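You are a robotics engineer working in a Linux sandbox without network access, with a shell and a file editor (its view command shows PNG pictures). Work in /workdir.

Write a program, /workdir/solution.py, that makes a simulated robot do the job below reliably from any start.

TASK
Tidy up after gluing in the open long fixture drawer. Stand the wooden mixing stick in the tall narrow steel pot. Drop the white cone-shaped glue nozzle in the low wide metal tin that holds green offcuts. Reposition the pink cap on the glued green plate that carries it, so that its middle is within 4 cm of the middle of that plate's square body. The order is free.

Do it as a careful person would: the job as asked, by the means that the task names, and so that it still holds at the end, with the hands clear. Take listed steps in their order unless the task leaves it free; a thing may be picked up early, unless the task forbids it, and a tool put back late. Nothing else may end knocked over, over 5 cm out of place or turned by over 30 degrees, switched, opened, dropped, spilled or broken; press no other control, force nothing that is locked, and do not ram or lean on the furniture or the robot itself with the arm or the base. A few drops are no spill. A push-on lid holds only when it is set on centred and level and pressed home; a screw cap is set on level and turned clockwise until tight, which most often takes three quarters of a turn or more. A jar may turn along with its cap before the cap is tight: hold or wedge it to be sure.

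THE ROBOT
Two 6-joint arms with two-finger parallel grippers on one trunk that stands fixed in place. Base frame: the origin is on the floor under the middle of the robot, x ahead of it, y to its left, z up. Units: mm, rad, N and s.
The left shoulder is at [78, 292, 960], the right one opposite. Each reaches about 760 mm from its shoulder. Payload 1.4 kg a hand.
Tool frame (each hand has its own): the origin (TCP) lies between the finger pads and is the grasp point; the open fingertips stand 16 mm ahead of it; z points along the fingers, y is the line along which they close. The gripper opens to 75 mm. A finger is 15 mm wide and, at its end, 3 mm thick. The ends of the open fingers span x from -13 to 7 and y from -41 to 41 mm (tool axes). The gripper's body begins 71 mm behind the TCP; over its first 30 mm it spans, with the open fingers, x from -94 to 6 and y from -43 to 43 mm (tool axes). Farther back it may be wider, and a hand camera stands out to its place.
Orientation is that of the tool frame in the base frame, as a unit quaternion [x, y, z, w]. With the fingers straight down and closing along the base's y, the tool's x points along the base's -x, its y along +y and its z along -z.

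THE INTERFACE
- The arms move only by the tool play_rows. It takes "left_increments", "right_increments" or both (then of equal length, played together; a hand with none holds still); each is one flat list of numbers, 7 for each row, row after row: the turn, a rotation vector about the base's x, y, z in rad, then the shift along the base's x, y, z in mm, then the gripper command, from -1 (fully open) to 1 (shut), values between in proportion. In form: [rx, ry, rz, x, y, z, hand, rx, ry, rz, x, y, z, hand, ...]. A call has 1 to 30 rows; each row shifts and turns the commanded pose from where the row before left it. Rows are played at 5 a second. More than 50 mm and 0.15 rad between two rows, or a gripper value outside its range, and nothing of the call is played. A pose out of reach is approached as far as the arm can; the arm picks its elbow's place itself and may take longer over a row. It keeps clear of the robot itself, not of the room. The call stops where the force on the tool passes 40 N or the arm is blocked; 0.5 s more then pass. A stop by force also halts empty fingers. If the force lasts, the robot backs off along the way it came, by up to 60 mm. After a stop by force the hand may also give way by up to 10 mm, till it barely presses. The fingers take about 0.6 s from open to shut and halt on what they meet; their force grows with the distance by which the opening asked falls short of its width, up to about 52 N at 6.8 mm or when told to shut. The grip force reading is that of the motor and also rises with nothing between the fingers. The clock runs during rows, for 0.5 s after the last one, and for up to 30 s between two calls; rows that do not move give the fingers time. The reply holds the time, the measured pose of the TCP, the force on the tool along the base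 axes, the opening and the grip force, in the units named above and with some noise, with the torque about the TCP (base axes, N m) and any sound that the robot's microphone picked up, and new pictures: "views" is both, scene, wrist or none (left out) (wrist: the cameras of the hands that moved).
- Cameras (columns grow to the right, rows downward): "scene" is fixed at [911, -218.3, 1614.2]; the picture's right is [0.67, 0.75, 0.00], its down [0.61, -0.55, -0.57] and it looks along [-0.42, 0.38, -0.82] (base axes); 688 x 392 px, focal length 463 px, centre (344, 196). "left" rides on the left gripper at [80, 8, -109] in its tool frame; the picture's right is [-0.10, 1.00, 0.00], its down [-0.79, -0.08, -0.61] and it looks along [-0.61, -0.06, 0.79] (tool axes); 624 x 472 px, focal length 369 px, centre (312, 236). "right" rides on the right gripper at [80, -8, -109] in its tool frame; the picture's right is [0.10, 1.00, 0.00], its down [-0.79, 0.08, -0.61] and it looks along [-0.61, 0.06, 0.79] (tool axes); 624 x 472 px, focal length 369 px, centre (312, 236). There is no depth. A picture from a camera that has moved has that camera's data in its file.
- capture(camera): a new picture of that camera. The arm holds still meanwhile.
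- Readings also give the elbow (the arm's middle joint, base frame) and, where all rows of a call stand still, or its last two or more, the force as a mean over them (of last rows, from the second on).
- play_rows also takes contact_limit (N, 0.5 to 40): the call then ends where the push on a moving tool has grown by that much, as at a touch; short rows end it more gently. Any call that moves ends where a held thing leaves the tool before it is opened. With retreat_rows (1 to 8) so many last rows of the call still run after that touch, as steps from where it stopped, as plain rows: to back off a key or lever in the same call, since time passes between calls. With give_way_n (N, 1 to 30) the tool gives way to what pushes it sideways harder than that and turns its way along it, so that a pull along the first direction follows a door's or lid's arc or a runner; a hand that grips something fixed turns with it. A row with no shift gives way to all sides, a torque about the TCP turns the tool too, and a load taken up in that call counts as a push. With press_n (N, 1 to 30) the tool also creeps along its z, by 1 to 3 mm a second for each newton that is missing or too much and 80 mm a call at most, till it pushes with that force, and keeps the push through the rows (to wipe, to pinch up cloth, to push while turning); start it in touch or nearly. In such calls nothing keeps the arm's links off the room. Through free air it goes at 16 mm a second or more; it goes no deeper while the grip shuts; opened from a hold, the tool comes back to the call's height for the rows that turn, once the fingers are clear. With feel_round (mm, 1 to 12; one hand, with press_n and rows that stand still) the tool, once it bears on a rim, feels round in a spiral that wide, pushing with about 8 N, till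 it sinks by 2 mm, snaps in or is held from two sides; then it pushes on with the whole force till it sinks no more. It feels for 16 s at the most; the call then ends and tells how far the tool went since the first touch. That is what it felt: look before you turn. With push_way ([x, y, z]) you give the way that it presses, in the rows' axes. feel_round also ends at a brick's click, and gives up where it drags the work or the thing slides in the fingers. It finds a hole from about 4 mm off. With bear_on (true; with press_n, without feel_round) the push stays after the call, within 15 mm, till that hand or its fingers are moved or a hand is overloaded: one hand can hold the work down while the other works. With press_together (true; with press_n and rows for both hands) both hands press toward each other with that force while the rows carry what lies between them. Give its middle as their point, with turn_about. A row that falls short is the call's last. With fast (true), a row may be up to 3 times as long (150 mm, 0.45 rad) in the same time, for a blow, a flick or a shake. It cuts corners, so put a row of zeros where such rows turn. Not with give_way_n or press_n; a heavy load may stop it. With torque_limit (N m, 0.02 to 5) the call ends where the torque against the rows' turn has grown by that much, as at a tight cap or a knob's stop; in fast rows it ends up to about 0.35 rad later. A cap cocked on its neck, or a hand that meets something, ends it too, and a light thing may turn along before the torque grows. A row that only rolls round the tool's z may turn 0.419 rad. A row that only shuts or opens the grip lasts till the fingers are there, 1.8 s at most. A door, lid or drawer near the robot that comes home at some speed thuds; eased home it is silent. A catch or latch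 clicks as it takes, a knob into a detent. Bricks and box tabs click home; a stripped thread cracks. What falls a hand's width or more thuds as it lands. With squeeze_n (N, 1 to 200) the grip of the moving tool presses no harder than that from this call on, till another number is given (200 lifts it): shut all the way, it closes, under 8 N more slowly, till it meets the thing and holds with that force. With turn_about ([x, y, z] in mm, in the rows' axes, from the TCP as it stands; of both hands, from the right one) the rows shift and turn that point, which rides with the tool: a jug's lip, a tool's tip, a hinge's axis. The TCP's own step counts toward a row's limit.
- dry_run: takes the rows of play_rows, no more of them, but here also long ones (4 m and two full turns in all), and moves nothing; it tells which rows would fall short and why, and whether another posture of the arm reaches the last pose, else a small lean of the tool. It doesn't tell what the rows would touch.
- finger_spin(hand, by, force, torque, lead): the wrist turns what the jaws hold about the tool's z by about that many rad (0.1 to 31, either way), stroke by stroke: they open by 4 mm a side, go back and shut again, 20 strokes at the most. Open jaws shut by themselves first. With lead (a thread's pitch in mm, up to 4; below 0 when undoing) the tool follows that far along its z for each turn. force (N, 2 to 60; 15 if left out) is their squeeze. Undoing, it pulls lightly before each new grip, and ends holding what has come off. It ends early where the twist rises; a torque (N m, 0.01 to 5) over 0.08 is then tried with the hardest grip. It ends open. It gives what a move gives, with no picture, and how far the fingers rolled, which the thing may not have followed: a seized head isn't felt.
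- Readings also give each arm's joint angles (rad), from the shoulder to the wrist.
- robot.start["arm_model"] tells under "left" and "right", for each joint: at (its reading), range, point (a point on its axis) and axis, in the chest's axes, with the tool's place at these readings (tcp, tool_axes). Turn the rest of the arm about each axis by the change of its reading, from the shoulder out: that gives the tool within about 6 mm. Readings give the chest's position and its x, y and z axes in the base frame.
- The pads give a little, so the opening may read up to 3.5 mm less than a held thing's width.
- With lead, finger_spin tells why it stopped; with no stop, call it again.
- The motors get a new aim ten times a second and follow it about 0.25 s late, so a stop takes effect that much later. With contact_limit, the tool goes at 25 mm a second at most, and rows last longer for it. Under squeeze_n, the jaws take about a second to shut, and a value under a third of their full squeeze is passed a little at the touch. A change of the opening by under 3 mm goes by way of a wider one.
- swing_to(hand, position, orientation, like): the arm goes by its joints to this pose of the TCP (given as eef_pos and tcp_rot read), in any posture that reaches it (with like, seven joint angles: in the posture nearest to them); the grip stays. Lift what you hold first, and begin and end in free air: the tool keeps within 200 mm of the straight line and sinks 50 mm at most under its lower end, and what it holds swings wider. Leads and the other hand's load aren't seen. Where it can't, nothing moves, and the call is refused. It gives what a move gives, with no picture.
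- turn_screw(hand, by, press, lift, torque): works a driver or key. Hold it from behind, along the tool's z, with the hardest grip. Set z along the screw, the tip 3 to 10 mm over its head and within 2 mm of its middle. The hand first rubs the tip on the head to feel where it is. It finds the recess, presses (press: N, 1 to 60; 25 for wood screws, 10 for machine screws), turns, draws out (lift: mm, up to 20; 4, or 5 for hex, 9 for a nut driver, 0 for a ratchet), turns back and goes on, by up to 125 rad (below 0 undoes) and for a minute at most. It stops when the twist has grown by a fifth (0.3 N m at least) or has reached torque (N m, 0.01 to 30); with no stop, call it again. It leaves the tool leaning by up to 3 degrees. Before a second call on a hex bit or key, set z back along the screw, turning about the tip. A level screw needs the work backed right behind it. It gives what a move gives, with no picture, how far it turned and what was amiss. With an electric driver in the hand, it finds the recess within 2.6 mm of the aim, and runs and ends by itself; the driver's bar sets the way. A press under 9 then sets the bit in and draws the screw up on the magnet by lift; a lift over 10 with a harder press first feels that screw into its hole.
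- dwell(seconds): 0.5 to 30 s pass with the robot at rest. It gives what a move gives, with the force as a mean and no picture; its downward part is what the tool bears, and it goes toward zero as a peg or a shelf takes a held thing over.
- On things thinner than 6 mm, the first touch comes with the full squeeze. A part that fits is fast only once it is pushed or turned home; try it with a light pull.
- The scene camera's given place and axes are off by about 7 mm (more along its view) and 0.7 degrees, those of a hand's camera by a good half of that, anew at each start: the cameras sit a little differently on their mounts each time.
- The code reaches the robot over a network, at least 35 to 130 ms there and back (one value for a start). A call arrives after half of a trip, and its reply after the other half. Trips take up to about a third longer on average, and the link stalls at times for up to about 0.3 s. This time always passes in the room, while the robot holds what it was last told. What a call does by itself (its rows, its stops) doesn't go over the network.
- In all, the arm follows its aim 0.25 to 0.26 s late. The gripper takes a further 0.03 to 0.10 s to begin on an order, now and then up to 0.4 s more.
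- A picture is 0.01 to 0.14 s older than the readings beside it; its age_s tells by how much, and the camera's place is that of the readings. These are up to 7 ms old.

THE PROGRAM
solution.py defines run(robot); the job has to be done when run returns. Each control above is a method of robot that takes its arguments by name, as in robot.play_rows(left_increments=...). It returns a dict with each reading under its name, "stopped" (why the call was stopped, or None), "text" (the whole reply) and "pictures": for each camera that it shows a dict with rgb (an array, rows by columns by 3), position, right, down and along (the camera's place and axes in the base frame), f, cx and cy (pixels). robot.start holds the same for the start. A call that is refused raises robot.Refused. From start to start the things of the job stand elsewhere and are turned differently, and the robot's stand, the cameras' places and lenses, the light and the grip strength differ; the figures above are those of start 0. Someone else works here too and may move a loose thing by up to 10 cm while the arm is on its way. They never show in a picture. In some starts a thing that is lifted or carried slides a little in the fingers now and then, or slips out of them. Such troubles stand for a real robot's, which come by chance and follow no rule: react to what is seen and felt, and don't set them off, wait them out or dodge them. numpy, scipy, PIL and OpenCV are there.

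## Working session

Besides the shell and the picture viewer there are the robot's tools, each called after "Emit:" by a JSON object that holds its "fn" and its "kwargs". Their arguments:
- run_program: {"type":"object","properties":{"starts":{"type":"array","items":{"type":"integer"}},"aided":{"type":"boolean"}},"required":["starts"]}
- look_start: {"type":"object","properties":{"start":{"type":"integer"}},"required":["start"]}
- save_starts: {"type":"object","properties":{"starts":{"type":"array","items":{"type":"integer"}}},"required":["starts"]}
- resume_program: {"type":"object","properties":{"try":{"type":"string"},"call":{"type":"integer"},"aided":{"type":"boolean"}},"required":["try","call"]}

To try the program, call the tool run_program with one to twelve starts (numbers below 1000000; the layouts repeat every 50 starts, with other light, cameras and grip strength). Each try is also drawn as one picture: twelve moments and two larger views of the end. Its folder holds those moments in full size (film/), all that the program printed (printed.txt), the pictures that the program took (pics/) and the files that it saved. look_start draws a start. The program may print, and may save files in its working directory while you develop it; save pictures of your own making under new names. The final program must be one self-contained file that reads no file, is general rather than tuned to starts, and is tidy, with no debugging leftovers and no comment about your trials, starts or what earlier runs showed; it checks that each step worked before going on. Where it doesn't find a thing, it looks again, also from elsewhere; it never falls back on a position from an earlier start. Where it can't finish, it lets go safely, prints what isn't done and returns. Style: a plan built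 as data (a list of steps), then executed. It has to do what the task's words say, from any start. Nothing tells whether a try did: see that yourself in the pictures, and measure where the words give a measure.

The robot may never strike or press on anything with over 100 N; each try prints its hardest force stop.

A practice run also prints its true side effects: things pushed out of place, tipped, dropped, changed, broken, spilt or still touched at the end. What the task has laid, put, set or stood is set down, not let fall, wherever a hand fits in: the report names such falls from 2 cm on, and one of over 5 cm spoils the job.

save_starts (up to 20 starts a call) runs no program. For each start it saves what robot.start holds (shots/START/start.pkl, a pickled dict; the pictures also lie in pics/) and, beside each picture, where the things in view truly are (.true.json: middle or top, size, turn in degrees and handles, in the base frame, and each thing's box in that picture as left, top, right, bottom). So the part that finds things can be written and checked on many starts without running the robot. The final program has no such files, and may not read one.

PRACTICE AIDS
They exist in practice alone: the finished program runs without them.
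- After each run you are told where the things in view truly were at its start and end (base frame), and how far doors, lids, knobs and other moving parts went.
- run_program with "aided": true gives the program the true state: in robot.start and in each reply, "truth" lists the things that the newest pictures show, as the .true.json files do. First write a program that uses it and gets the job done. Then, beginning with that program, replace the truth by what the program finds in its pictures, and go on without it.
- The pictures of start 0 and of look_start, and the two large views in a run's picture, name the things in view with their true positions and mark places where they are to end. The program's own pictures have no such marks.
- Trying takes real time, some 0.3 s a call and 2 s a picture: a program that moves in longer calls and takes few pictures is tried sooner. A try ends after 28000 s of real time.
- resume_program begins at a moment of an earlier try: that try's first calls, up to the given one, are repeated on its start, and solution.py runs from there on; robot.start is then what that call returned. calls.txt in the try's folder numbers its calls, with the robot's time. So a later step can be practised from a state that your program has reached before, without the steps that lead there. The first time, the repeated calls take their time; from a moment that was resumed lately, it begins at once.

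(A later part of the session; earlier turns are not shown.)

```bash
cd /workdir && cat src/f_errands.py
```

```text
# ---------------------------------------------------------------- the three parts of the job

def lowest_tip(places, axes, opening):
    corners = both_fingers(TIP_CORNERS, opening + 5)
    return places[:, 2] + (axes[:, 2] @ corners.T).min(-1)


def slanted(bearing, tilt, side):
    """The axes of a tool that points down and toward the bearing, and closes level."""
    ahead = heading(bearing)
    return frames(ahead * np.sin(tilt)[:, None] - UP * np.cos(tilt)[:, None], side * np.cross(UP, ahead))


class Errand:
    """Picks up one thing and puts it where it belongs."""
    title, opening, release, widths, squeeze = "", OPEN, OPEN, (0, OPEN), 20
    topples = 0.0     # how far the thing may move once it is let go
    slide = 0.0       # how far the open fingers go level, on to the thing and off it
    blind = 0.0       # the cost of a put in which the scene camera cannot see the thing swing between the pads

    def __init__(self, bench, thing, vessel=None):
        self.bench, self.thing, self.vessel = bench, thing, vessel
        self.taken_from, self.tried = None, False

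    def grasps(self):
        """The tool's places and axes, the ways back from there, the costs, and the thing's axis for each grasp."""
        raise NotImplementedError

    def rests(self):
        """The middles and axes that the thing may be let go at, the ways back from there, and the costs."""
        raise NotImplementedError

    def is_in_place(self):
        raise NotImplementedError

    def is_done(self):
        return not self.bench.held and (not self.vessel or self.vessel.found) and self.is_in_place()

    def slid_back(self, places, axes):
        return places - self.slide * (unit(axes[..., 2] * [1, 1, 0]) - 0.08 * UP)

    def rate(self, places, axes, ways, costs, opening):
        """Adds to the costs for little room on each way to a place; also gives the joints at the way's start."""
        path = [*np.linspace(self.slid_back(places, axes), places, 2 if self.slide else 0, endpoint=False),
                *np.linspace(places, places + ways, 4)]
        joints, room = self.bench.arm.solve(np.array(path), axes)
        room, gaps = room.min(0), np.full(len(places), -1.0)
        gaps[room > 0] = self.bench.gaps(joints[:, room > 0], opening, without=[self.thing]).min(0)
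        costs = costs + 25 * np.exp(-gaps.clip(0) / 4) + 15 * np.exp(-room.clip(0) / 10)
        return np.where(gaps > 0, costs, np.inf), joints[-1]

    def best_put(self, hold, joints, stay=1.5):
        """The cost, the tool's place and axes, and the way back for putting down what is held so."""
        middles, ways_along, ways, costs = (np.repeat(part, 24, 0) for part in self.rests())
        spins = turn(UP * np.resize(np.arange(24) * np.pi / 12, (len(costs), 1)))
        axes = frames(ways_along, [0.6, 0.8, 0.01]) @ spins @ frames(hold[1], [0, 1, 0]).T
        places = middles - axes @ hold[0]
        facing = abs(dot(unit(places + ways - self.bench.scene_camera[0]), axes[..., 1]))
        costs = costs + self.blind * (1 - ramp(facing, 0.3, 0.55))
        costs, before = self.rate(places, axes, ways, costs, self.release)
        costs = costs + stay * length(before - joints)
        best = costs.argmin()
        return costs[best], places[best], axes[best], ways[best]

    def best_grasp(self, stay):
        """The grasp that is easiest together with its put; stay weighs the way from where the arm is."""
        places, axes, ways, costs, thing_axes = self.grasps()
        costs, before = self.rate(places, axes, ways, costs, self.opening)
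        costs = costs + stay * length(before - self.bench.arm.wanted)
        costs[costs < np.inf] += 30 * np.exp(-self.bench.free_gaps(before[costs < np.inf]) / 5)
        best, puts = (np.inf,), {}
        for index in np.argsort(costs):
            if costs[index] >= best[0]:
                break
            hold = (self.thing.middle - places[index]) @ axes[index] * [1, 0, 1], unit(thing_axes[index] @ axes[index] * [1, 0, 1])
            key = (*np.round(hold[1], 1), round(hold[0] @ hold[1] / 5))
            if key not in puts:
                puts[key] = self.best_put(hold, before[index])[0]
            if costs[index] + puts[key] < best[0]:
                best = costs[index] + puts[key], places[index], axes[index], ways[index], hold
        if best[0] == np.inf:
            raise NoRoom(f"there is no room to take the {self.thing.name} and put it down")
        return best[1:]

    def come_before(self, choose, target):
        """Goes to the start of the chosen way in, and looks there, until the target is known to be in its place
        and the choice made anew begins where the hand is."""
        bench, arm = self.bench, self.bench.arm
        choice = choose(False)
        for _ in range(5):
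            place, axes, way = choice[:3]
            bench.travel(arm.solve(place + way, axes)[0])
            bench.look()
            self.check_grip()
            gone = bench.missing(target)
            if gone:
                target = None
                bench.survey(gone)
            choice = choose(not gone)
            place, axes, way = choice[:3]
            here, turned = arm.pose()
            if not gone and length(place + way - here) < 25 and length(turn_between(turned, axes)) < 0.2:
                arm.line(place + way, axes, 10)
                bench.way_out = place + way, axes
                return choice
        raise Trouble(f"the hand does not get into place for the {self.thing.name}")

    def fills_grip(self):
        return self.widths[0] < self.bench.arm.opening < self.widths[1]

    def check_grip(self):
        if self.bench.held and not self.fills_grip():
            raise Trouble(f"the {self.thing.name} is not in the hand")

    def go_in(self, place, axes, way):
        self.bench.arm.line(place + 14 * unit(way), axes, 10)
        self.bench.arm.settle(1.7)
        self.bench.arm.line(place, axes, 4)

    def pick_up(self):
        bench, arm = self.bench, self.bench.arm
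        place, axes, way, hold = self.come_before(lambda stay: self.best_grasp(40 if stay else 1), self.thing)
        arm.set_grip(self.opening, 2)
        self.thing.handled = True
        entry = self.slid_back(place, axes)
        self.go_in(entry, axes, place + way - entry)
        if self.slide:
            arm.settle(2.5, tries=2)
            arm.line(place, axes, 6)
        arm.settle(2.5, tries=2)
        arm.set_grip(0, 6, squeeze_n=self.squeeze)
        bench.held, bench.hold, self.taken_from = self.thing, hold, (place, axes, way)
        self.check_grip()
        arm.line(place + 22 * UP, axes, 6)
        bench.back_out()
        self.check_grip()

    def choose_put(self, stay):
        cost, *put = self.best_put(self.bench.hold, self.bench.arm.wanted, 40 if stay else 1.5)
        if cost == np.inf:
            raise NoRoom(f"there is no room to put the {self.thing.name} down")
        return put

    def let_go_at(self, place, axes, way):
        bench, arm = self.bench, self.bench.arm
        self.go_in(place, axes, way)
        self.check_grip()
        self.thing.place_at(place + axes @ bench.hold[0], axes @ bench.hold[1], self.topples)
        arm.open_to(self.release)
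        bench.held = None
        if self.slide:
            arm.line(self.slid_back(place, axes), axes, 6)
            bench.way_out = self.slid_back(place, axes) + UP * way[2], axes
        bench.back_out()
        arm.set_grip(0, 6, squeeze_n=self.squeeze)
        if self.fills_grip():
            bench.held = self.thing
            raise Trouble(f"the {self.thing.name} has stayed in the hand")
        arm.set_grip(OPEN, 4)

    def carry_out(self):
        bench = self.bench
        if bench.held not in (None, self.thing):
            raise Trouble(f"the hand still holds the {bench.held.name}")
        sought = [thing for thing in (self.vessel, self.thing) if thing in bench.loose_things() and (self.tried or not thing.found)]
        self.tried = True
        if sought:
            bench.survey(sought)
        if not bench.held:
            self.pick_up()
        self.let_go_at(*self.come_before(self.choose_put, self.vessel))

    def recover(self):
        """After trouble: leaves the tight place, and opens a hand that has lost its load."""
        bench, arm = self.bench, self.bench.arm
        if bench.held is self.thing and not self.fills_grip():
            bench.held = None
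            arm.open_to(min(max(self.opening, arm.opening + 6), OPEN))
        bench.back_out()
        if not bench.held:
            arm.open_to(OPEN)

    def give_up(self):
        """Sets a thing that is still held down where it was taken."""
        if self.bench.held is self.thing:
            place, axes, way = self.taken_from
            self.bench.travel(self.bench.arm.solve(place + way, axes)[0])
            self.bench.way_out = place + way, axes
            self.let_go_at(place + 2 * UP, axes, way)


class RodErrand(Errand):
    """Grips a rod across, at station along its axis, with the lower fingertip at least tip_gap above the ground."""
    station, tip_gap, ends, tip_opening = 0.0, 0.0, [1], 0.0

    def grasps(self):
        end, side, tilt, lean = combinations(self.ends, [-1, 1], np.radians(np.arange(-30, 61, 10)),
                                             np.radians(np.arange(-40, 41, 5))).T[..., None]
        axis = end * self.thing.axis
        level = unit(axis * [1, 1, 0])
        axes = turn(level * lean) @ frames(np.sin(tilt) * level - np.cos(tilt) * UP, side * np.cross(UP, level))
        gripped = self.thing.middle + self.station * axis
        places, inward = gripped - axes @ PAD, apply(turn(level * lean), -UP)
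        ground = np.where(gripped[:, 2] > PLATE_Z, np.maximum(ground_at(gripped), ground_at(self.thing.middle)), FLOOR_Z)
        rise = (ground + self.tip_gap - lowest_tip(places, axes, self.tip_opening)).clip(0)
        places = places + inward * (rise / inward[:, 2])[:, None]
        return places, axes, 65 * unit(UP - axes[..., 2]), (25 * lean ** 2 + 3 * tilt ** 2)[:, 0], axis

    def is_in_vessel(self, trials, steps, inside):
        """Whether the rod shows in one of these poses in the vessel, from one side or another."""
        bench, views = self.bench, []
        self.thing.stowed = True
        for _ in range(3):
            bench.look_at(self.vessel.middle + UP * self.vessel.height / 2, views)
            views.append(bench.views[0])
            if self.vessel in bench.missing():
                bench.survey([self.vessel])
                views = bench.views[:1]
            bench.shade(views + bench.views[1:])
            match, middle, axis = self.thing.best_of(views + bench.views[1:], trials, steps, inside, self.thing.slack + 0.5)
            if match >= self.thing.faint:
                self.thing.place_at(middle, axis, self.topples / 3)
                return True
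        self.thing.stowed = False
        return False


class DropNozzle(RodErrand):
    title, opening, release, widths = "drop the glue nozzle in the tin", 38.0, 36.0, (12, 26)
    station, tip_gap, tip_opening = -36.5, 3.0, 38.0

    def rests(self):
        bearing, pitch = combinations(np.radians(np.arange(0, 360, 15)), np.radians([40, 50, 60])).T
        axis = heading(bearing) * np.cos(pitch)[:, None] - UP * np.sin(pitch)[:, None]
        tip = self.vessel.middle * [1, 1, 0] + 30 * heading(bearing) + (FLOOR_Z + 9) * UP
        lane = tip[:, None] + apply(turn(UP * bearing[:, None])[:, None], combinations([-16, -11, -6], [-5, 0, 5], [8, 18]))
        offcuts = np.min([np.where(view.seen(view.pixel(lane), length(lane - view.place)) > 0.5, view.at(view.near_green, lane), 1)
                          for view in self.vessel.views], 0)
        return tip - self.thing.half * axis, axis, np.tile(62 * UP, (len(pitch), 1)), 12 * (pitch - 0.7) + 12 * offcuts.mean(1)

    def is_in_place(self):
        def inside(trials):
            pitch = trials[:, 4:].clip(-0.75, 0.75)
            play = 50 - self.thing.half * np.cos(pitch)
            offset = trials[:, :2] / np.maximum(length(trials[:, :2])[:, None] / play, 1)
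            height = FLOOR_Z + 3 + self.thing.half * abs(np.sin(pitch)) + trials[:, 2:3].clip(0, 16)
            return np.c_[self.vessel.middle[:2] + offset, height], heading(trials[:, 3]) * np.cos(pitch) - UP * np.sin(pitch)

        trials = combinations(range(-16, 17, 4), range(-16, 17, 4), [2, 8, 14],
                              np.radians(np.arange(0, 360, 8)), np.radians(np.arange(-40, 41, 10)))
        return self.is_in_vessel(trials, [4, 4, 4, 0.1, 0.1], inside)


class StandStick(RodErrand):
    title, opening, release, widths = "stand the mixing stick in the pot", 26.0, 45.0, (3, 13)
    station, tip_gap, ends, tip_opening, topples, blind = -42.0, -1.5, [-1, 1], 8.0, 45.0, 12.0

    def rests(self):
        bearing, lean = np.r_[[(0, 0)], combinations(np.radians(np.arange(0, 360, 45)), np.radians([9, 18]))].T
        axis = heading(bearing) * np.sin(lean)[:, None] - UP * np.cos(lean)[:, None]
        foot = self.vessel.middle + axis * (FLOOR_Z + 6 - self.vessel.middle[2]) / axis[:, 2:]
        return foot - self.thing.half * axis, axis, -92 * axis, 40 * lean ** 2

    def is_in_place(self):
        def inside(trials):
            foot, mouth = (part / np.maximum(length(part) / 24, 1)[:, None] for part in np.split(trials, 2, 1))
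            axis = unit(np.c_[foot - mouth, np.full(len(foot), 6 - self.vessel.height)])
            return np.c_[self.vessel.middle[:2] + foot, np.full(len(foot), FLOOR_Z + 6)] - self.thing.half * axis, axis

        return self.is_in_vessel(combinations(*[np.arange(-24, 25, 4)] * 4), [4] * 4, inside)


class CentreCap(Errand):
    title, widths, slide = "set the pink cap on the plate's middle", (62, 74.3), 50.0
    near = 33.0   # from the plate's middle: the 40 mm that are asked, less the doubt of the measure

    def grasps(self):
        bearing, side, tilt, short = combinations(np.radians(np.arange(0, 360, 7.5)), [-1, 1], np.radians(np.arange(5, 71, 5)), [0, 9, 17, 24]).T
        ahead, axes = heading(bearing), slanted(bearing, tilt, side[:, None])
        places = self.thing.middle - axes @ (PAD * [1, 1, 0]) - (short * np.sin(tilt))[:, None] * ahead
        places[:, 2] += ground_at(self.thing.middle) + 5 - lowest_tip(places, axes, OPEN)
        return places, axes, 45 * UP - self.slide * ahead, 4 * (tilt - 0.5) ** 2 + 0.03 * short ** 2, np.tile(UP, (len(tilt), 1))

    def best_pull(self, stay):
        """The tool's pose with the shut fingertips bearing on the cap's top, the way back, and the way to pull."""
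        bearing, roll, tilt = combinations(np.radians(np.arange(0, 360, 10)), np.radians(np.arange(0, 360, 15)),
                                           np.radians(np.arange(30, 76, 5))).T
        axes = slanted(bearing, tilt, 1) @ turn(UP * roll[:, None])
        pull = (EASY_SPOT - self.thing.middle) * [1, 1, 0]
        places = self.thing.middle + 10 * unit(pull) - axes @ TIP_CORNERS.mean(0)
        places[:, 2] += self.thing.top - lowest_tip(places, axes, 0)
        ways = 30 * UP - 40 * heading(bearing)
        costs, before = self.rate(places, axes, ways, 0, 0)
        costs += (40 if stay else 1) * length(before - self.bench.arm.wanted)
        best = costs.argmin()
        if costs[best] == np.inf:
            raise NoRoom("the pink cap is out of reach")
        return places[best], axes[best], ways[best], pull

    def pull_nearer(self):
        """Slides a cap that lies too far in to be gripped back along the plate."""
        bench, arm = self.bench, self.bench.arm
        arm.set_grip(0, 4, squeeze_n=self.squeeze)
        place, axes, way, pull = self.come_before(self.best_pull, self.thing)
        self.go_in(place - 5 * UP, axes, 35 * UP)
        bench.way_out = place + pull + 35 * UP, axes
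        arm.line(place + pull - 5 * UP, axes, 5)
        bench.back_out()
        arm.open_to(OPEN)
        bench.survey([self.thing])

    def pick_up(self):
        try:
            super().pick_up()
        except NoRoom:
            if self.bench.held or self.thing.middle[0] < EASY_SPOT[0] + 15 or length(self.thing.middle[:2]) < self.near:
                raise
            self.pull_nearer()
            super().pick_up()

    def rests(self):
        spots = NUB + combinations([-17, -9, 0, 9], [-12, -4, 4])
        middles, axes = self.thing.lying(spots)
        gaps = np.min([np.full(len(spots), 99)] + [thing.distance(middles) - self.thing.radius for thing in self.bench.loose_things()
                                                   if thing is not self.thing and thing.middle is not None], 0)
        costs = np.where(gaps > 4, 0.1 * length(spots) + 0.1 * length(spots - NUB), np.inf)
        return middles + UP, axes, np.tile(36 * UP, (len(spots), 1)), costs

    def is_in_place(self):
        bench = self.bench
        bench.look_at(UP * PLATE_Z)
        bench.shade(bench.views)
        return bench.find(self.thing, bench.views) and length(self.thing.middle[:2]) < self.near
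```

```bash
cd /workdir && cat src/e_bench.py src/z_dev.py; cat build.sh dev/drop.sh dev/sum.sh dev/lg.sh
```

```text
# ---------------------------------------------------------------- the work place

TRUNK = np.array([[(-200, -380, 0), (120, 380, 1020)]], float)
PARKING = np.array([230.0, -330.0, 1026.0])
SURVEY = np.array([(-130, -90, 790), (-130, 160, 790), (-150, 20, 780), (-140, 300, 790), (-20, 0, 800), (-200, -120, 770)], float)


class Bench:
    """The drawer with what is known to lie in it, and the left arm that looks and travels there."""

    def __init__(self, robot):
        self.robot, self.chance = robot, np.random.default_rng(0)
        self.things = self.pot, self.tin, self.cap, self.stick, self.nozzle = Pot(), Tin(), Cap(), Stick(), Nozzle()
        self.arm = self.scene_camera = None
        self.hands = {side: read_pose(robot.start, side)[0] for side in ("left", "right")}
        self.held = self.hold = self.way_out = None
        self.views = []

    def shift_hand(self, side, target, **options):
        """Takes an open hand straight to a place in the base frame, high above the work."""
        rows = int(length(target - self.hands[side]) / 25) + 1
        reply = self.robot.play_rows(**{side + "_increments": [0, 0, 0, *(target - self.hands[side]) / rows, -1] * rows}, **options)
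        self.hands[side] = read_pose(reply, side)[0]
        return reply

    def has_room(self):
        return self.hands["right"][1] < PARKING[1] + 130

    def make_room(self):
        """Parks the right hand beside the work."""
        if not self.has_room():
            self.shift_hand("right", PARKING)

    def find_drawer(self):
        """Fixes the drawer's frame and the scene camera in it; between tries the left hand gets out of the picture."""
        home = read_pose(self.robot.start, "left")[0]
        for place, strict in ((home, True), (PARKING * [1, -1, 1], True), (home, False)):
            reply = self.shift_hand("left", place, views="scene")
            found = find_drawer(reply["pictures"]["scene"], strict)
            if found:
                self.arm, self.scene_camera = Arm(self.robot, "left", *found[:2], reply), found[2:]
                self.views = [self.scene_view(reply)]
                for thing in self.things:
                    self.find(thing, self.views)
                return
        raise Trouble("the drawer with its green plates is not to be seen")

    # Room to move.

    def distance(self, points, without=()):
        in_base = points @ self.arm.axes.T + self.arm.origin
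        other_hand = length(in_base - self.hands["right"] - 120 * UP) - 170
        found = [box_distance(points, FURNITURE), box_distance(in_base, TRUNK), other_hand]
        return np.min(found + [thing.distance(points) - thing.vague for thing in self.things
                               if thing.middle is not None and thing is not self.held and thing not in without], 0)

    def gaps(self, joints, opening, load=NO_LOAD, without=()):
        middles, radii = self.arm.balls(joints, opening, load)
        return (self.distance(middles, without) - radii).min(-1)

    def free_gaps(self, joints):
        """The gaps of the arm as it is now, with its fingertips and its load, which may swing a little."""
        load = self.held.balls(*self.hold) if self.held else NO_LOAD
        load = np.c_[load[:, :3], load[:, 3] + 0.15 * length(load[:, :3] - PAD)]
        return self.gaps(joints, self.arm.opening, np.r_[both_fingers(TIP_BALLS, self.arm.opening), load])

    @property
    def margin(self):
        return 18.0 if self.arm.fits >= 2 else 40.0

    def travel(self, goal):
        """Goes to these joint readings by the shortest of many routes that keeps the margin, and settles there."""
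        arm, count = self.arm, 900
        ends = np.array([arm.wanted, goal])
        boldness = np.linspace(0, 1, count)[:, None, None] ** 0.6
        shares = np.sort(self.chance.uniform(-0.3, 1.3, (count, 2, 1)).clip(0, 1), 1)
        places, axes = arm.pose(ends[0] + shares * (ends[1] - ends[0]))
        places = places + boldness * self.chance.normal([-25, 0, 70], [45, 45, 40], (count, 2, 3))
        vias, room = arm.solve(places, turn(boldness * self.chance.normal(0, 0.2, (count, 2, 3))) @ axes)
        routes = np.concatenate([np.repeat(ends[None, :1], count, 0), vias, np.repeat(ends[None, 1:], count, 0)], 1)
        routes = routes[room.min(1) >= min(arm.solve(*arm.pose(ends))[1].min() - 3, 5)]
        effort = length(np.diff(arm.pose(routes)[0], axis=1)).sum(1) + 60 * length(np.diff(routes, axis=1)).sum(1)
        routes, end_gaps, best = routes[np.argsort(effort)], self.free_gaps(ends), (-np.inf, None)
        for batch in np.array_split(routes, len(routes) // 30 + 1) if len(routes) else []:
            joints = np.moveaxis(np.linspace(batch[:, :-1], batch[:, 1:], 14), 0, 2).reshape(len(batch), -1, 6)
            from_ends = length(arm.pose(joints)[0][:, :, None] - arm.pose(ends)[0])
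            spare = (self.free_gaps(joints) - np.minimum((end_gaps - 2 + 0.1 * from_ends).min(-1), self.margin)).min(1)
            first = np.minimum(spare, 0).argmax()
            best = max(best, (spare[first], batch[first]), key=lambda pair: pair[0])
            if best[0] >= 0:
                break
        if best[0] < -7:
            raise NoRoom("there is no clear way for the arm")
        arm.follow(best[1][1:], 18 if self.held else 28)
        arm.settle(3)

    def back_out(self):
        """Leaves a tight place by the way it came."""
        if self.way_out:
            way_out, self.way_out = self.way_out, None
            self.arm.line(*way_out, 10)

    def withdraw(self):
        self.look_at(SURVEY[2], least_gap=75)

    def is_clear(self):
        return not self.held and self.free_gaps(self.arm.joints) > 40

    # Looking.

    def scene_view(self, reply):
        view = View(reply["pictures"]["scene"], *self.scene_camera)
        hide_overhead(view)
        view.hide_balls(*self.arm.balls(self.arm.joints, self.arm.opening))
        return view

    def look(self):
        """Takes a picture with the hand's camera and one with the scene camera."""
        reply = self.arm.hold_still(1, views="both")
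        self.views = [self.arm.see(reply["pictures"][self.arm.side], empty=not self.held), self.scene_view(reply)]
        if self.held:
            self.measure_hold()
            load = self.held.balls(self.held.middle, self.held.axis)
            for view in self.views:
                view.hide_balls(load[:, :3], load[:, 3] + 4)

    def look_at(self, target, earlier=(), least_gap=0):
        """Looks at a place from close above it, with the plates' edges in the picture, and unlike the earlier views."""
        arm, count = self.arm, 12000
        axes = frames(self.chance.normal(-UP, [0.45, 0.45, 0], (count, 3)), heading(self.chance.uniform(0, 7, count)))
        sight = apply(axes @ arm.lens_axes, unit(self.chance.uniform([-0.25, -0.35, 1], [0.25, -0.12, 1], (count, 3))))
        far = self.chance.uniform(190, 360, count)
        eyes = target - sight * far[:, None]
        joints, room = arm.solve(eyes - axes @ arm.lens_place, axes)
        keep = (room > 15) & (sight[:, 2] < -0.6)
        axes, sight, far, eyes, joints = axes[keep], sight[keep], far[keep], eyes[keep], joints[keep]
        points, along, _ = plate_edges(self.views[0])
        local = (points - eyes[:, None]) @ (axes @ arm.lens_axes)
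        right, down = abs(local[..., 0]) / local[..., 2].clip(1), local[..., 1] / local[..., 2].clip(1)
        shown = (down > -0.58) & (right < 0.75) & ((down < -0.1) | ((right < 0.2) & (down < 0.25)))
        shown = shown * ramp(unit(eyes[:, None] - points)[..., 2], 0.35, 0.6)
        cost = far / 150 + 2.5 * sight[:, 2] + 0.25 * length(joints - arm.wanted)
        worth, enough = (1.5, 20) if arm.fits >= 2 else (6, 55)
        cost -= worth * np.sqrt(np.minimum(shown @ abs(along[:, :2]) / enough, 1).prod(-1))
        cost += 3 * (self.distance(np.linspace(eyes, target + 50 * unit(eyes - target), 8)).min(0) < 10)
        for view in earlier:
            cost += 1.2 * (1 - ramp(length(eyes - view.place), 0, 130))
            cost += 1.0 * (1 - ramp(length(turn_between(view.axes, axes @ arm.lens_axes)), 0, 1.1))
        cost += 100 * (self.free_gaps(joints) < max(self.margin + 8, least_gap))
        if not len(cost) or cost.min() > 50:
            raise NoRoom("there is no room to look from")
        self.travel(joints[cost.argmin()])
        self.look()

    def shade(self, views):
        for view in views:
            view.shade([vessel for vessel in (self.pot, self.tin) if vessel.middle is not None])

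    def find(self, thing, views):
        """Searches the whole drawer for a thing; tells whether it was found."""
        match, middle, axis = thing.search(views)
        thing.hunch = middle if match > 0.5 * thing.faint else None
        if match >= thing.sure:
            thing.place_at(middle, axis)
            thing.views = views
        return match >= thing.sure

    def loose_things(self):
        return [thing for thing in self.things if thing is not self.held and not thing.stowed]

    def missing(self, target=None):
        """Follows the things in the newest pictures, and returns those that are no longer in their places.
        The target counts as missing unless the pictures show it there."""
        gone = []
        self.shade(self.views)
        for thing in self.loose_things():
            if not thing.found:
                continue
            seen = [thing.share_seen(view) for view in self.views]
            match, middle, axis = thing.search_nearby(self.views)
            if match >= thing.sure and seen[0] > 0.5:
                thing.place_at(middle, axis)
            elif thing is target and (match < thing.faint or length(middle - thing.middle) > 10):
                gone.append(thing)
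            elif match < thing.faint and max(seen) > 0.7:
                gone.append(thing)
        return gone

    def survey(self, sought=None):
        """Looks over the drawer, and in between at the likeliest places, until the hand's camera has seen
        these things, or else all."""
        targets, views = itertools.cycle(SURVEY), []
        first, sought = int(bool(sought)), sought or self.loose_things()
        for count in range(first, 18):
            hunches = [thing.hunch for thing in sought if thing.hunch is not None]
            follow = hunches and count % 3 and self.arm.fits >= 2
            try:
                self.look_at(hunches[count % len(hunches)] if follow else next(targets), views)
            except NoRoom:
                continue
            views = self.views[:1] + views[:3]
            sound = [view for view in views if view.support or self.arm.fits >= 4]
            for thing in list(sought) if self.arm.fits >= 3 else []:
                self.shade(sound + self.views[1:])
                if self.find(thing, sound + self.views[1:]) and sum(map(thing.share_seen, sound)) > 1.1:
                    sought.remove(thing)
            if not sought:
                return
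        for thing in sought:
            thing.found = False
        raise Trouble("not found: " + ", ".join(thing.name for thing in sought))

    def measure_hold(self):
        """Notes that a held rod has slid or swung between the pads, where the scene camera clearly shows so."""
        (place, axes), (middle, axis), thing, view = self.arm.pose(), self.hold, self.held, self.views[1]

        def slipped(trials):
            swing = turn(vec(0, trials[:, 2], 0))
            slid = middle - PAD + trials[:, :1] * axis + trials[:, 1:2] * np.cross(axis, [0, 1, 0])
            return place + (apply(swing, slid) + PAD) @ axes.T, apply(swing, axis) @ axes.T

        def showing(middle, axis):
            about = middle + combinations(*[range(-4, 5, 2)] * 3)
            return thing.evidence(view, about, np.tile(axis, (len(about), 1)), thing.slack + 0.5)[0].max()

        thing.place_at(place + axes @ middle, axes @ axis)
        expected = showing(thing.middle, thing.axis)
        plain = thing is self.stick and abs(unit(place - view.place) @ axes[:, 1]) > 0.45
        if isinstance(thing, Rod) and (plain or expected < 0.35) and thing.share_seen(view) > 0.4:
            steps = np.array([3, 1.5, 0.05])
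            trials = combinations(range(-5, 6), range(-3, 4), range(-24, 25)) * steps
            match, *found = thing.best_of([view], trials, steps, slipped, thing.slack + 0.5, lambda trials: 0.006 * length(trials / steps))
            if match > thing.faint and showing(*found) > expected + (0.05 if plain else 0.3):
                thing.place_at(*found)
                self.hold = (thing.middle - place) @ axes, thing.axis @ axes




# ---- development hooks
import pickle, time, traceback
_LOG=[];_T={};_OUT=open('dev.txt','w');_S={}
_NAMES={'mixing stick':'mixing stick','glue nozzle':'glue nozzle','pink cap':'pink cap','steel pot':'stick pot','scrap tin':'scrap tin'}
_RW=turn(UP*np.radians(-45))
np.set_printoptions(precision=1,suppress=True,linewidth=200)
def _p(*a): print('[%3d %4.0f]'%(_S.get('n',0),_S.get('t',0)),*a,file=_OUT,flush=True)
def _truth(r):
    if 'truth' not in r: return
    if 'o' not in _S:
        c=np.array([t for t in r['truth'] if t['name']=='pink cap'][0]['centre'][:2])
        _S['o']=np.r_[np.array([646,4.7])+_RW[:2,:2]@(np.round(_RW[:2,:2].T@(c-[653,96.7])/50)*50),0]
    for t in r['truth']:
        if t['name'] in _NAMES.values():
            m=(np.array(t['centre'])-_S['o'])@_RW
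            a=_RW.T@turn(UP*np.radians(t.get('yaw',0)))@turn(np.array([np.radians(t.get('tilt',0)),0,0]))@UP
            if t['name'] in _T and length(m-_T[t['name']][0])>3 and not (_S['b'].held and _NAMES[_S['b'].held.name]==t['name']): _p('  TRUE moved',t['name'],_T[t['name']][0],'->',m,a)
            _T[t['name']]=(m,a)
_DROP={}
def _RNG(s): return np.random.default_rng(int(s.start['pictures']['scene']['rgb'].sum())+_S['n'])
class _Robot:
    def __init__(s,r): s.r=r;s.start=r.start;s.Refused=r.Refused
    def __getattr__(s,k):
        def f(**kw):
            b=_S['b'];rows=np.reshape(kw.get('left_increments',[]),(-1,7))
            if b and b.held and b.held.name in _DROP and abs(rows[:,:6]).sum()>1:
                _S.setdefault('left',int(_RNG(s).integers(*_DROP[b.held.name])));_S['left']-=len(rows)
                if _S['left']<0:
                    n=len(rows)+_S.pop('left');del _DROP[b.held.name]
                    if n: s.r.play_rows(left_increments=rows[:n].ravel().tolist())
                    s.r.play_rows(left_increments=[0,0,0,0,0,0,max(-1,1-2*(b.arm.opening+12)/75)]*4);_p('FORCED DROP at',b.arm.pose()[0])
                    r=s.r.play_rows(left_increments=[0,0,0,0,0,0,1]*5);r['stopped']='forced drop';_S['n']+=2+bool(n);return r
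            r=getattr(s.r,k)(**kw);_S['n']=_S.get('n',0)+1;_S['t']=r.get('t',0);_truth(r)
            ex=[l for l in r['text'].split('\n') if l and not l.startswith(('t:','left_','right_','chest','left joints','right joints','truth'))]
            if (ex and k!='capture') or r['stopped']: _p('  REPLY',r['stopped'],[e[:160] for e in ex[:3]])
            return r
        return f
def _err(th,m,a):
    if _NAMES[th.name] not in _T: return ''
    tm,ta=_T[_NAMES[th.name]];return 'err %s %.0fdeg'%(m-tm,np.degrees(np.arccos(min(abs(a@ta),1))))
def _wrap(cls,name,after):
    f=getattr(cls,name)
    def g(s,*a,**k):
        t=time.process_time();r=f(s,*a,**k);after(s,r,time.process_time()-t,*a);return r
    setattr(cls,name,g)
def _pack(v): return (cv2.imencode('.png',v.rgb)[1],v.focal,v.centre,v.place,v.axes,np.packbits(v.clear>0.5),v.support)
def _looked(b,r,t):
    _LOG.append(dict(n=_S['n'],views=[_pack(v) for v in b.views],truth=dict(_T),held=b.held and b.held.name,hold=b.hold,pose=b.arm.pose(),joints=b.arm.joints,opening=b.arm.opening,
        est={th.name:(th.middle,th.axis,th.stowed) for th in b.things}))
    _p('look',len(_LOG)-1,'sup %d fits %d'%(b.views[0].support,b.arm.fits),b.arm.pose()[0].round().astype(int))
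_wrap(Bench,'look',_looked)
_wrap(Bench,'__init__',lambda b,r,t,*a:_S.update(b=b))
_wrap(Thing,'best_of',lambda th,r,t,v,tr,*a:(sys._getframe(2).f_code.co_name not in('search_nearby','search') or r[0]<th.sure+.05 or th.name=='glue nozzle' or (_NAMES[th.name] in _T and length(r[1]-_T[_NAMES[th.name]][0])>6)) and _p('   ',sys._getframe(2).f_code.co_name,th.name,len(v),'%.2f'%r[0],_err(th,*r[1:]) or r[1],'%.1fs'%t))
_wrap(Bench,'missing',lambda b,r,t,*a:r and _p('MISSING',[x.name for x in r]))
_wrap(Arm,'follow',lambda a,r,t,c,p:(p<7 or length(a.pose(a.wanted)[0]-a.pose()[0])>7) and _p('    miss',np.round((a.wanted-a.joints)*57.3,1),a.pose(a.wanted)[0]-a.pose()[0]))
_F=[]
_wrap(Arm,'play',lambda a,r,t,aims:_F.append(dict(n=_S['n'],t=_S['t'],wanted=a.wanted,joints=a.joints,offset=a.offset,miss=a.pose(a.wanted)[0]-a.pose()[0],opening=a.opening,held=bool(_S['b'].held),force=r['left_ft_force'],torque=r['left_wrist_torque'])))
_wrap(Arm,'set_grip',lambda a,r,t,o,*x:o==0 and _p('grip',o,'->',a.opening))
_wrap(Errand,'best_grasp',lambda e,r,t,*a:_p('grasp',r[0],'z',np.round(r[1][:,2],2).tolist(),'y',np.round(r[1][:,1],2).tolist(),'hold',r[3][0],'gap %.0f'%e.bench.gaps(e.bench.arm.solve(r[0],r[1])[0],e.opening,without=[e.thing]),'room %.0f'%e.bench.arm.solve(r[0],r[1])[1],'%.1fs'%t))
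_wrap(Errand,'choose_put',lambda e,r,t,*a:_p('put',r[0],'z',np.round(r[1][:,2],2).tolist(),'axis',np.round(r[1]@e.bench.hold[1],2).tolist(),'gap %.0f'%e.bench.gaps(e.bench.arm.solve(r[0],r[1])[0],e.release,without=[e.thing]),'room %.0f'%e.bench.arm.solve(r[0],r[1])[1],'%.1fs'%t))
import sys
_wrap(CentreCap,'best_pull',lambda e,r,t,*a:_p('pull',r[0],np.round(r[1][:,2],2).tolist(),np.round(r[1][:,1],2).tolist(),r[3]))
_run=run;_print=print
def print(*a,**k):
    _print(*a,**k)
    if 'file' not in k: _p('PRINT',*a)
def run(robot):
    _S['b']=None;_truth(robot.start)
    try: _run(_Robot(robot))
    except Exception: _print(traceback.format_exc()[-300:]);_p(traceback.format_exc())
    finally: pickle.dump(_LOG,open('log.pkl','wb'));pickle.dump(_F,open('fric.pkl','wb'))
#!/bin/bash
cd /workdir
if [ "$1" = final ]; then cat src/[a-y]_*.py > solution.py; else cat src/[a-z]_*.py > solution.py; fi
python -m py_compile solution.py && wc -l solution.py
#!/bin/bash
cd /workdir; ./build.sh; python - "$1" <<'P'
import sys
s=open('/workdir/solution.py').read()
open('/workdir/solution.py','w').write(s.replace("_DROP={}","_DROP="+sys.argv[1]))
P
#!/bin/bash
# sum.sh NNN : notable lines of each try
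for d in /workdir/runs/$1_*; do echo "== $(basename $d) looks $(grep -c ' look ' $d/dev.txt)"; grep -E "PRINT|REPLY|MISSING|TRUE|Error" $d/dev.txt | grep -v "all done" | tr -s ' ' | cut -c1-${2:-150}; done
#!/bin/bash
# lg.sh run [from [to]] : lines of calls from..to
awk -v a=${2:-0} -v b=${3:-9999} '{n=substr($0,2,3)+0; if(n>=a&&n<=b) print}' /workdir/runs/$1/dev.txt | tr -s ' ' | sed 's/ [0-9.]*s$//; s/^\[ *\([0-9]*\) [0-9]*\]/\1/' | cut -c1-${4:-160}
```

```bash
cd /workdir && cat src/d_things.py
```

```text
# ---------------------------------------------------------------- the things

def mean_seen(values, seen):
    return (values * seen).sum(-1) / (seen.sum(-1) + 1e-3)


class Thing:
    """A round thing of the job. Its pose is its middle and its axis; at rest it has a spot (x, y, heading)."""
    name, step, headings, caution, slack = "", 5.0, [0.0], 0.15, 1.2
    sure, faint = 0.35, 0.2   # the matches that are enough anywhere, and where the thing is expected

    def __init__(self):
        self.middle = self.axis = self.hunch = None
        self.found = self.handled = self.stowed = False
        self.vague, self.views = 0.0, []

    def place_at(self, middle, axis, vague=0.0):
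        self.middle, self.axis, self.vague, self.hunch, self.found = middle, axis, vague, middle, True

    def lying(self, spots):
        raise NotImplementedError

    def distance(self, points):
        raise NotImplementedError

    def evidence(self, view, middle, axis, blur):
        """How well each pose matches the picture (0 to 1), and which share of it the camera sees."""
        raise NotImplementedError

    def share_seen(self, view):
        return self.match([view], self.middle[None], self.axis[None])[1][0]

    def match(self, views, middle, axis, blur=0.0):
        """The match over all views, the nearer ones counting more, and the largest share seen."""
        total, weights, most = np.zeros((3, len(middle)))
        for view in views:
            shown = np.flatnonzero((abs(view.pixel(middle) - view.centre) < view.centre + 30).all(-1))
            for part in np.array_split(shown, len(shown) // 4000 + 1) if len(shown) else []:
                good, seen = self.evidence(view, middle[part], axis[part], blur)
                weight = seen * np.minimum(1.2 * view.focal / length(middle[part] - view.place), 1.5)
                total[part] += good * weight
                weights[part] += weight
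                most[part] = np.maximum(most[part], seen)
        return total / (weights + self.caution) * ramp(most, 0.1, 0.7), most

    def best_of(self, views, trials, steps, pose, least_blur, doubt=lambda trials: 0):
        """Climbs from the best of these trials, each marked down by its doubt. Returns the match and the pose."""
        chance, steps = np.random.default_rng(0), np.array(steps, float)
        for keep, brood in ((300, 6), (60, 15), (20, 30), (8, 50), (4, 80), (2, 120), (1, 1)):
            blur = max(0.7 * steps.max(), least_blur)
            scores = self.match(views, *pose(trials), blur)[0] - doubt(trials)
            trials = trials[np.argsort(-scores)[:5000]]
            if keep > 20:
                trials = trials[np.sort(np.unique(np.round(trials / steps / 3), axis=0, return_index=True)[1])]
            trials, steps = trials[:keep], steps * 0.65
            if keep > 1:
                trials = np.r_[trials, chance.normal(np.repeat(trials, brood, 0), steps)]
        middle, axis = pose(trials)
        return scores.max(), middle[0], axis[0]

    def search(self, views):
        """The best match at rest anywhere in the drawer."""
        return self.search_over(views, self.headings)

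    def search_over(self, views, *angles):
        spots = self.likely(views, combinations(np.arange(RAIL_X + 4, 100, self.step), np.arange(-225, 525, self.step), *angles))
        return self.best_of(views, spots, self.step * np.r_[1, 1, [0.03] * len(angles)], self.lying, self.slack + 0.8)

    def search_nearby(self, views):
        """The best match at rest close to where it was."""
        spot = self.spot()
        steps = np.r_[2.5, 2.5, [0.06] * len(spot[2:])]
        spots = spot + steps * combinations(range(-3, 4), range(-3, 4), *[range(-2, 3)] * len(spot[2:]))
        return self.best_of(views, spots, steps, self.lying, self.slack)

    def spot(self):
        return np.r_[self.middle[:2], np.arctan2(*self.axis[1::-1])]

    def likely(self, views, spots):
        return spots


class Rod(Thing):
    """A long thing; profile gives its radius along its axis."""
    profile = np.zeros((2, 2))

    @property
    def half(self):
        return self.profile[-1, 0]

    def distance(self, points):
        along = np.clip((points - self.middle) @ self.axis, -self.half, self.half)
        return length(points - self.middle - along[..., None] * self.axis) - np.interp(along, *self.profile.T)

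    def balls(self, middle, axis):
        along = np.linspace(2 - self.half, self.half - 2, 8)
        return np.c_[middle + along[:, None] * axis, np.interp(along, *self.profile.T)]

    def probes(self, view, middle, axis, blur, stations):
        """Pixels on the axis at the stations, pairs just inside and outside the sides and the two ends,
        and which of these pairs are in sight."""
        spine = middle[:, None] + stations[:, None] * axis[:, None]
        pixels, far = view.pixel(spine), length(spine - view.place)
        ends = view.pixel(middle[:, None] + np.array([[-self.half], [self.half]]) * axis[:, None])
        along, scale = unit(ends[:, 1:] - ends[:, :1]), view.focal / far
        across, radius = along[..., ::-1] * [1, -1], np.interp(stations, *self.profile.T) * scale
        gap = np.maximum(blur * scale, 1.3)
        inner, outer = np.maximum(radius - gap, 0)[..., None] * across, (radius + gap)[..., None] * across
        end_on = abs(dot(unit(middle - view.place), axis))[:, None]
        bulge = self.profile[[0, -1], 1] * scale[:, [0, -1]] * end_on
        outward, gap = along * [[-1], [1]], 1.5 * gap[:, [0, -1], None]
        ends = ends + bulge[..., None] * outward
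        inside = np.concatenate([pixels - inner, pixels + inner, ends - gap * outward], 1)
        outside = np.concatenate([pixels - outer, pixels + outer, ends + gap * outward], 1)
        seen = view.seen(inside, np.c_[far, far, far[:, [0, -1]]]) * view.sample(view.clear, outside)
        return pixels, inside, outside, seen * (1 - ramp(end_on, 0.75, 0.95))


class Stick(Rod):
    name, headings, slack = "mixing stick", np.radians(np.arange(0, 180, 6)), 1.6
    profile, slopes = np.array([(-75, 4.3), (75, 4.3)]), np.radians(np.r_[-56:-7:8, 8:57:8])

    def lying(self, spots):
        """It lies flat, or, where the spots also give a slope, leans on something with its lower end on the ground."""
        slope = spots[:, 3:].sum(1, keepdims=True)
        axis = heading(spots[:, 2]) * np.cos(slope) - UP * np.sin(slope)
        ground = ground_at(spots[:, :2] + self.half * np.sign(slope) * axis[:, :2])
        return np.c_[spots[:, :2], ground + 5.5 + self.half * abs(axis[:, 2])], axis

    def spot(self):
        return np.r_[super().spot(), -np.arcsin(self.axis[2])] if self.axis[2] else super().spot()

    def search(self, views):
        flat = super().search(views)
        if self.handled and flat[0] < 0.65:
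            leaning = self.search_over(views, self.headings, self.slopes)
            if leaning[0] > flat[0] + 0.1:
                return leaning
        return flat

    def likely(self, views, spots):
        fields = [cv2.dilate(view.wood * view.clear, np.ones((9, 9), np.uint8)) for view in views]
        for stations, keep in (([0], 600000), ([-50, -25, 25, 50], 60000)):
            middle, axis = self.lying(spots)
            wood = sum(view.at(field, middle + station * axis) for view, field in zip(views, fields) for station in stations)
            spots = spots[np.argsort(-wood)[:keep]]
        return spots

    def evidence(self, view, middle, axis, blur):
        stations = np.linspace(-68, 68, 6 if blur > 2.5 else 12)
        _, inside, outside, seen = self.probes(view, middle, axis, blur, stations)
        seen[:, -2:] *= len(stations) / 4
        contrast = view.sample(view.wood, inside) - view.sample(view.wood, outside)
        return mean_seen(contrast, seen), seen.sum(-1) / (2.5 * len(stations))


class Nozzle(Rod):
    name, headings, caution, sure, faint = "glue nozzle", np.radians(np.arange(0, 360, 10)), 1.2, 0.26, 0.07
    profile = np.array([(-42.5, 10.5), (-30.5, 10.5), (-30, 8.5), (42.5, 1.7)])

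    def lying(self, spots):
        return np.c_[spots[:, :2], ground_at(spots) + 6.8], unit(heading(spots[:, 2]) - 0.12 * UP)

    def evidence(self, view, middle, axis, blur):
        body = [-35, -20, -2, 16, 34] if blur > 2.5 else [-39, -33, -26, -17, -8, 1, 10, 19, 28, 37]
        stations = np.array([-64, -53, *body, 53, 64.0])
        spine, inside, outside, seen = self.probes(view, middle, axis, blur, stations)
        contrast = view.sample(view.light, inside) - view.sample(view.light, outside)
        edge = np.maximum(ramp(contrast, 0.03, 0.3), 0.6 * ramp(-contrast, 0.05, 0.3))
        sides, sides_seen = (part[:, :-2].reshape(len(middle), 2, -1) for part in (edge, seen))
        goes_on = (sides * sides_seen)[..., [[0, 1], [-1, -2]]].min(-1).mean(-1)
        outline = np.sort(mean_seen(sides[..., 2:-2], sides_seen[..., 2:-2]) - 0.7 * goes_on) @ [0.75, 0.25]
        outline = outline.clip(0) * (1 - 0.25 * ((1 - edge) * seen)[:, -2:].sum(-1))
        spine, shown, body = spine[:, 2:-2], sides_seen[..., 2:-2].min(1), np.array(body)
        white = mean_seen(view.sample(view.white, spine), shown * np.where(body < -10, 1, 0.3))
        cone, bend = shown[:, body > -30], np.diff(view.sample(view.light, spine[:, body > -30]), 2)
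        uneven = mean_seen(abs(bend), cone[:, 2:] * cone[:, 1:-1] * cone[:, :-2])
        return (outline * white * (1 - 0.8 * ramp(uneven, 0.04, 0.2 + 0.05 * blur))) ** 2, shown.mean(-1)

    def likely(self, views, spots):
        return spots[spots[:, 0] > RAIL_X + 10]


class Round(Thing):
    """A squat thing that stands upright."""
    radius = height = 0.0

    @property
    def top(self):
        return self.middle[2] + self.height / 2

    def lying(self, spots):
        return vec(spots[:, 0], spots[:, 1], ground_at(spots) + self.height / 2), np.tile(UP, (len(spots), 1))

    def distance(self, points):
        beside, above = length((points - self.middle)[..., :2]) - self.radius, points[..., 2] - self.top
        return np.hypot(np.maximum(beside, 0), np.maximum(above, 0)) + np.minimum(np.maximum(beside, above), 0)

    @staticmethod
    def ring(axis, count):
        first = unit(np.cross(axis, [0.6, 0.8, 0.01]))[:, None]
        angles = np.linspace(0, 2 * np.pi, count, endpoint=False)[:, None]
        return first * np.cos(angles) + np.cross(axis[:, None], first) * np.sin(angles)


class Cap(Round):
    name, radius, height, step = "pink cap", 35.5, 26.0, 8.0

    def balls(self, middle, axis):
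        return np.c_[middle + (self.radius - 12) * self.ring(axis[None], 8)[0], np.full(8, 14.0)]

    def evidence(self, view, middle, axis, blur):
        out, ray = self.ring(axis, 32), unit(middle - view.place)[:, None]
        side = np.sign(dot(out, ray) * -dot(axis[:, None], ray))[..., None]
        gap = np.maximum(blur, 1.5 * length(middle - view.place) / view.focal)[:, None, None]
        edge = middle[:, None] + (11.2 * side - 2.3) * axis[:, None] + (34.1 - 1.7 * side) * out
        inside, outside = edge - gap * out, edge + gap * out
        seen = view.seen(view.pixel(inside), length(inside - view.place) - 5) * view.at(view.clear, outside)
        return mean_seen(view.at(view.pink, inside) - view.at(view.pink, outside), seen), seen.mean(-1)


class Vessel(Round):
    """An open metal vessel, known by its bright rim over a plain grey wall."""
    step, slack = 2.5, 0.0

    def likely(self, views, spots):
        return spots[spots[:, 0] < -100 - self.radius]

    def distance(self, points):
        return np.hypot(length((points - self.middle)[..., :2]) - self.radius + 1, np.maximum(points[..., 2] - self.top, 0)) - 1

    def evidence(self, view, middle, axis, blur):
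        out = self.ring(axis, 20 if blur > 1.5 else 48)
        rim = middle[:, None] + UP * self.height / 2 + (self.radius - 1) * out
        on = view.pixel(rim)
        across = unit(view.pixel(rim + np.cross(UP, out)) - on)[..., ::-1] * [1, -1]
        gap = np.maximum(2.5 * view.focal / length(rim - view.place), 2.0)[..., None] * across
        seen = view.sample(view.clear, on + gap) * view.sample(view.clear, on - gap)
        bright = view.sample(view.light, on)
        one, other = bright - view.sample(view.light, on + gap), bright - view.sample(view.light, on - gap)
        edge = np.maximum(ramp(np.minimum(one, other), 0, 0.15), 0.6 * ramp(abs(one - other), 0.08, 0.35))
        upper, lower = view.pixel(rim - 10 * UP), view.pixel(rim - 22 * UP)
        plain = 1 - ramp(abs(view.sample(view.light, upper) - view.sample(view.light, lower)), 0.15, 0.5)
        plain *= 1 - ramp(view.sample(view.tint, upper), 0.17, 0.3)
        return mean_seen(edge, seen) * mean_seen(plain, seen * view.sample(view.clear, lower)) ** 2, seen.mean(-1)


class Pot(Vessel):
    name, radius, height, sure, faint = "steel pot", 28.0, 75.0, 0.3, 0.18


class Tin(Vessel):
    name, radius, height, sure, faint = "scrap tin", 45.0, 50.0, 0.25, 0.15

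    def evidence(self, view, middle, axis, blur):
        good, seen = super().evidence(view, middle, axis, blur)
        inside = view.pixel(middle[:, None] + 4 * UP + 18 * self.ring(axis, 14))
        no_offcuts = view.sample(view.clear, inside).mean(-1) * (1 - view.sample(view.near_green, inside).max(-1))
        return good * (1 - 0.7 * no_offcuts), seen
```

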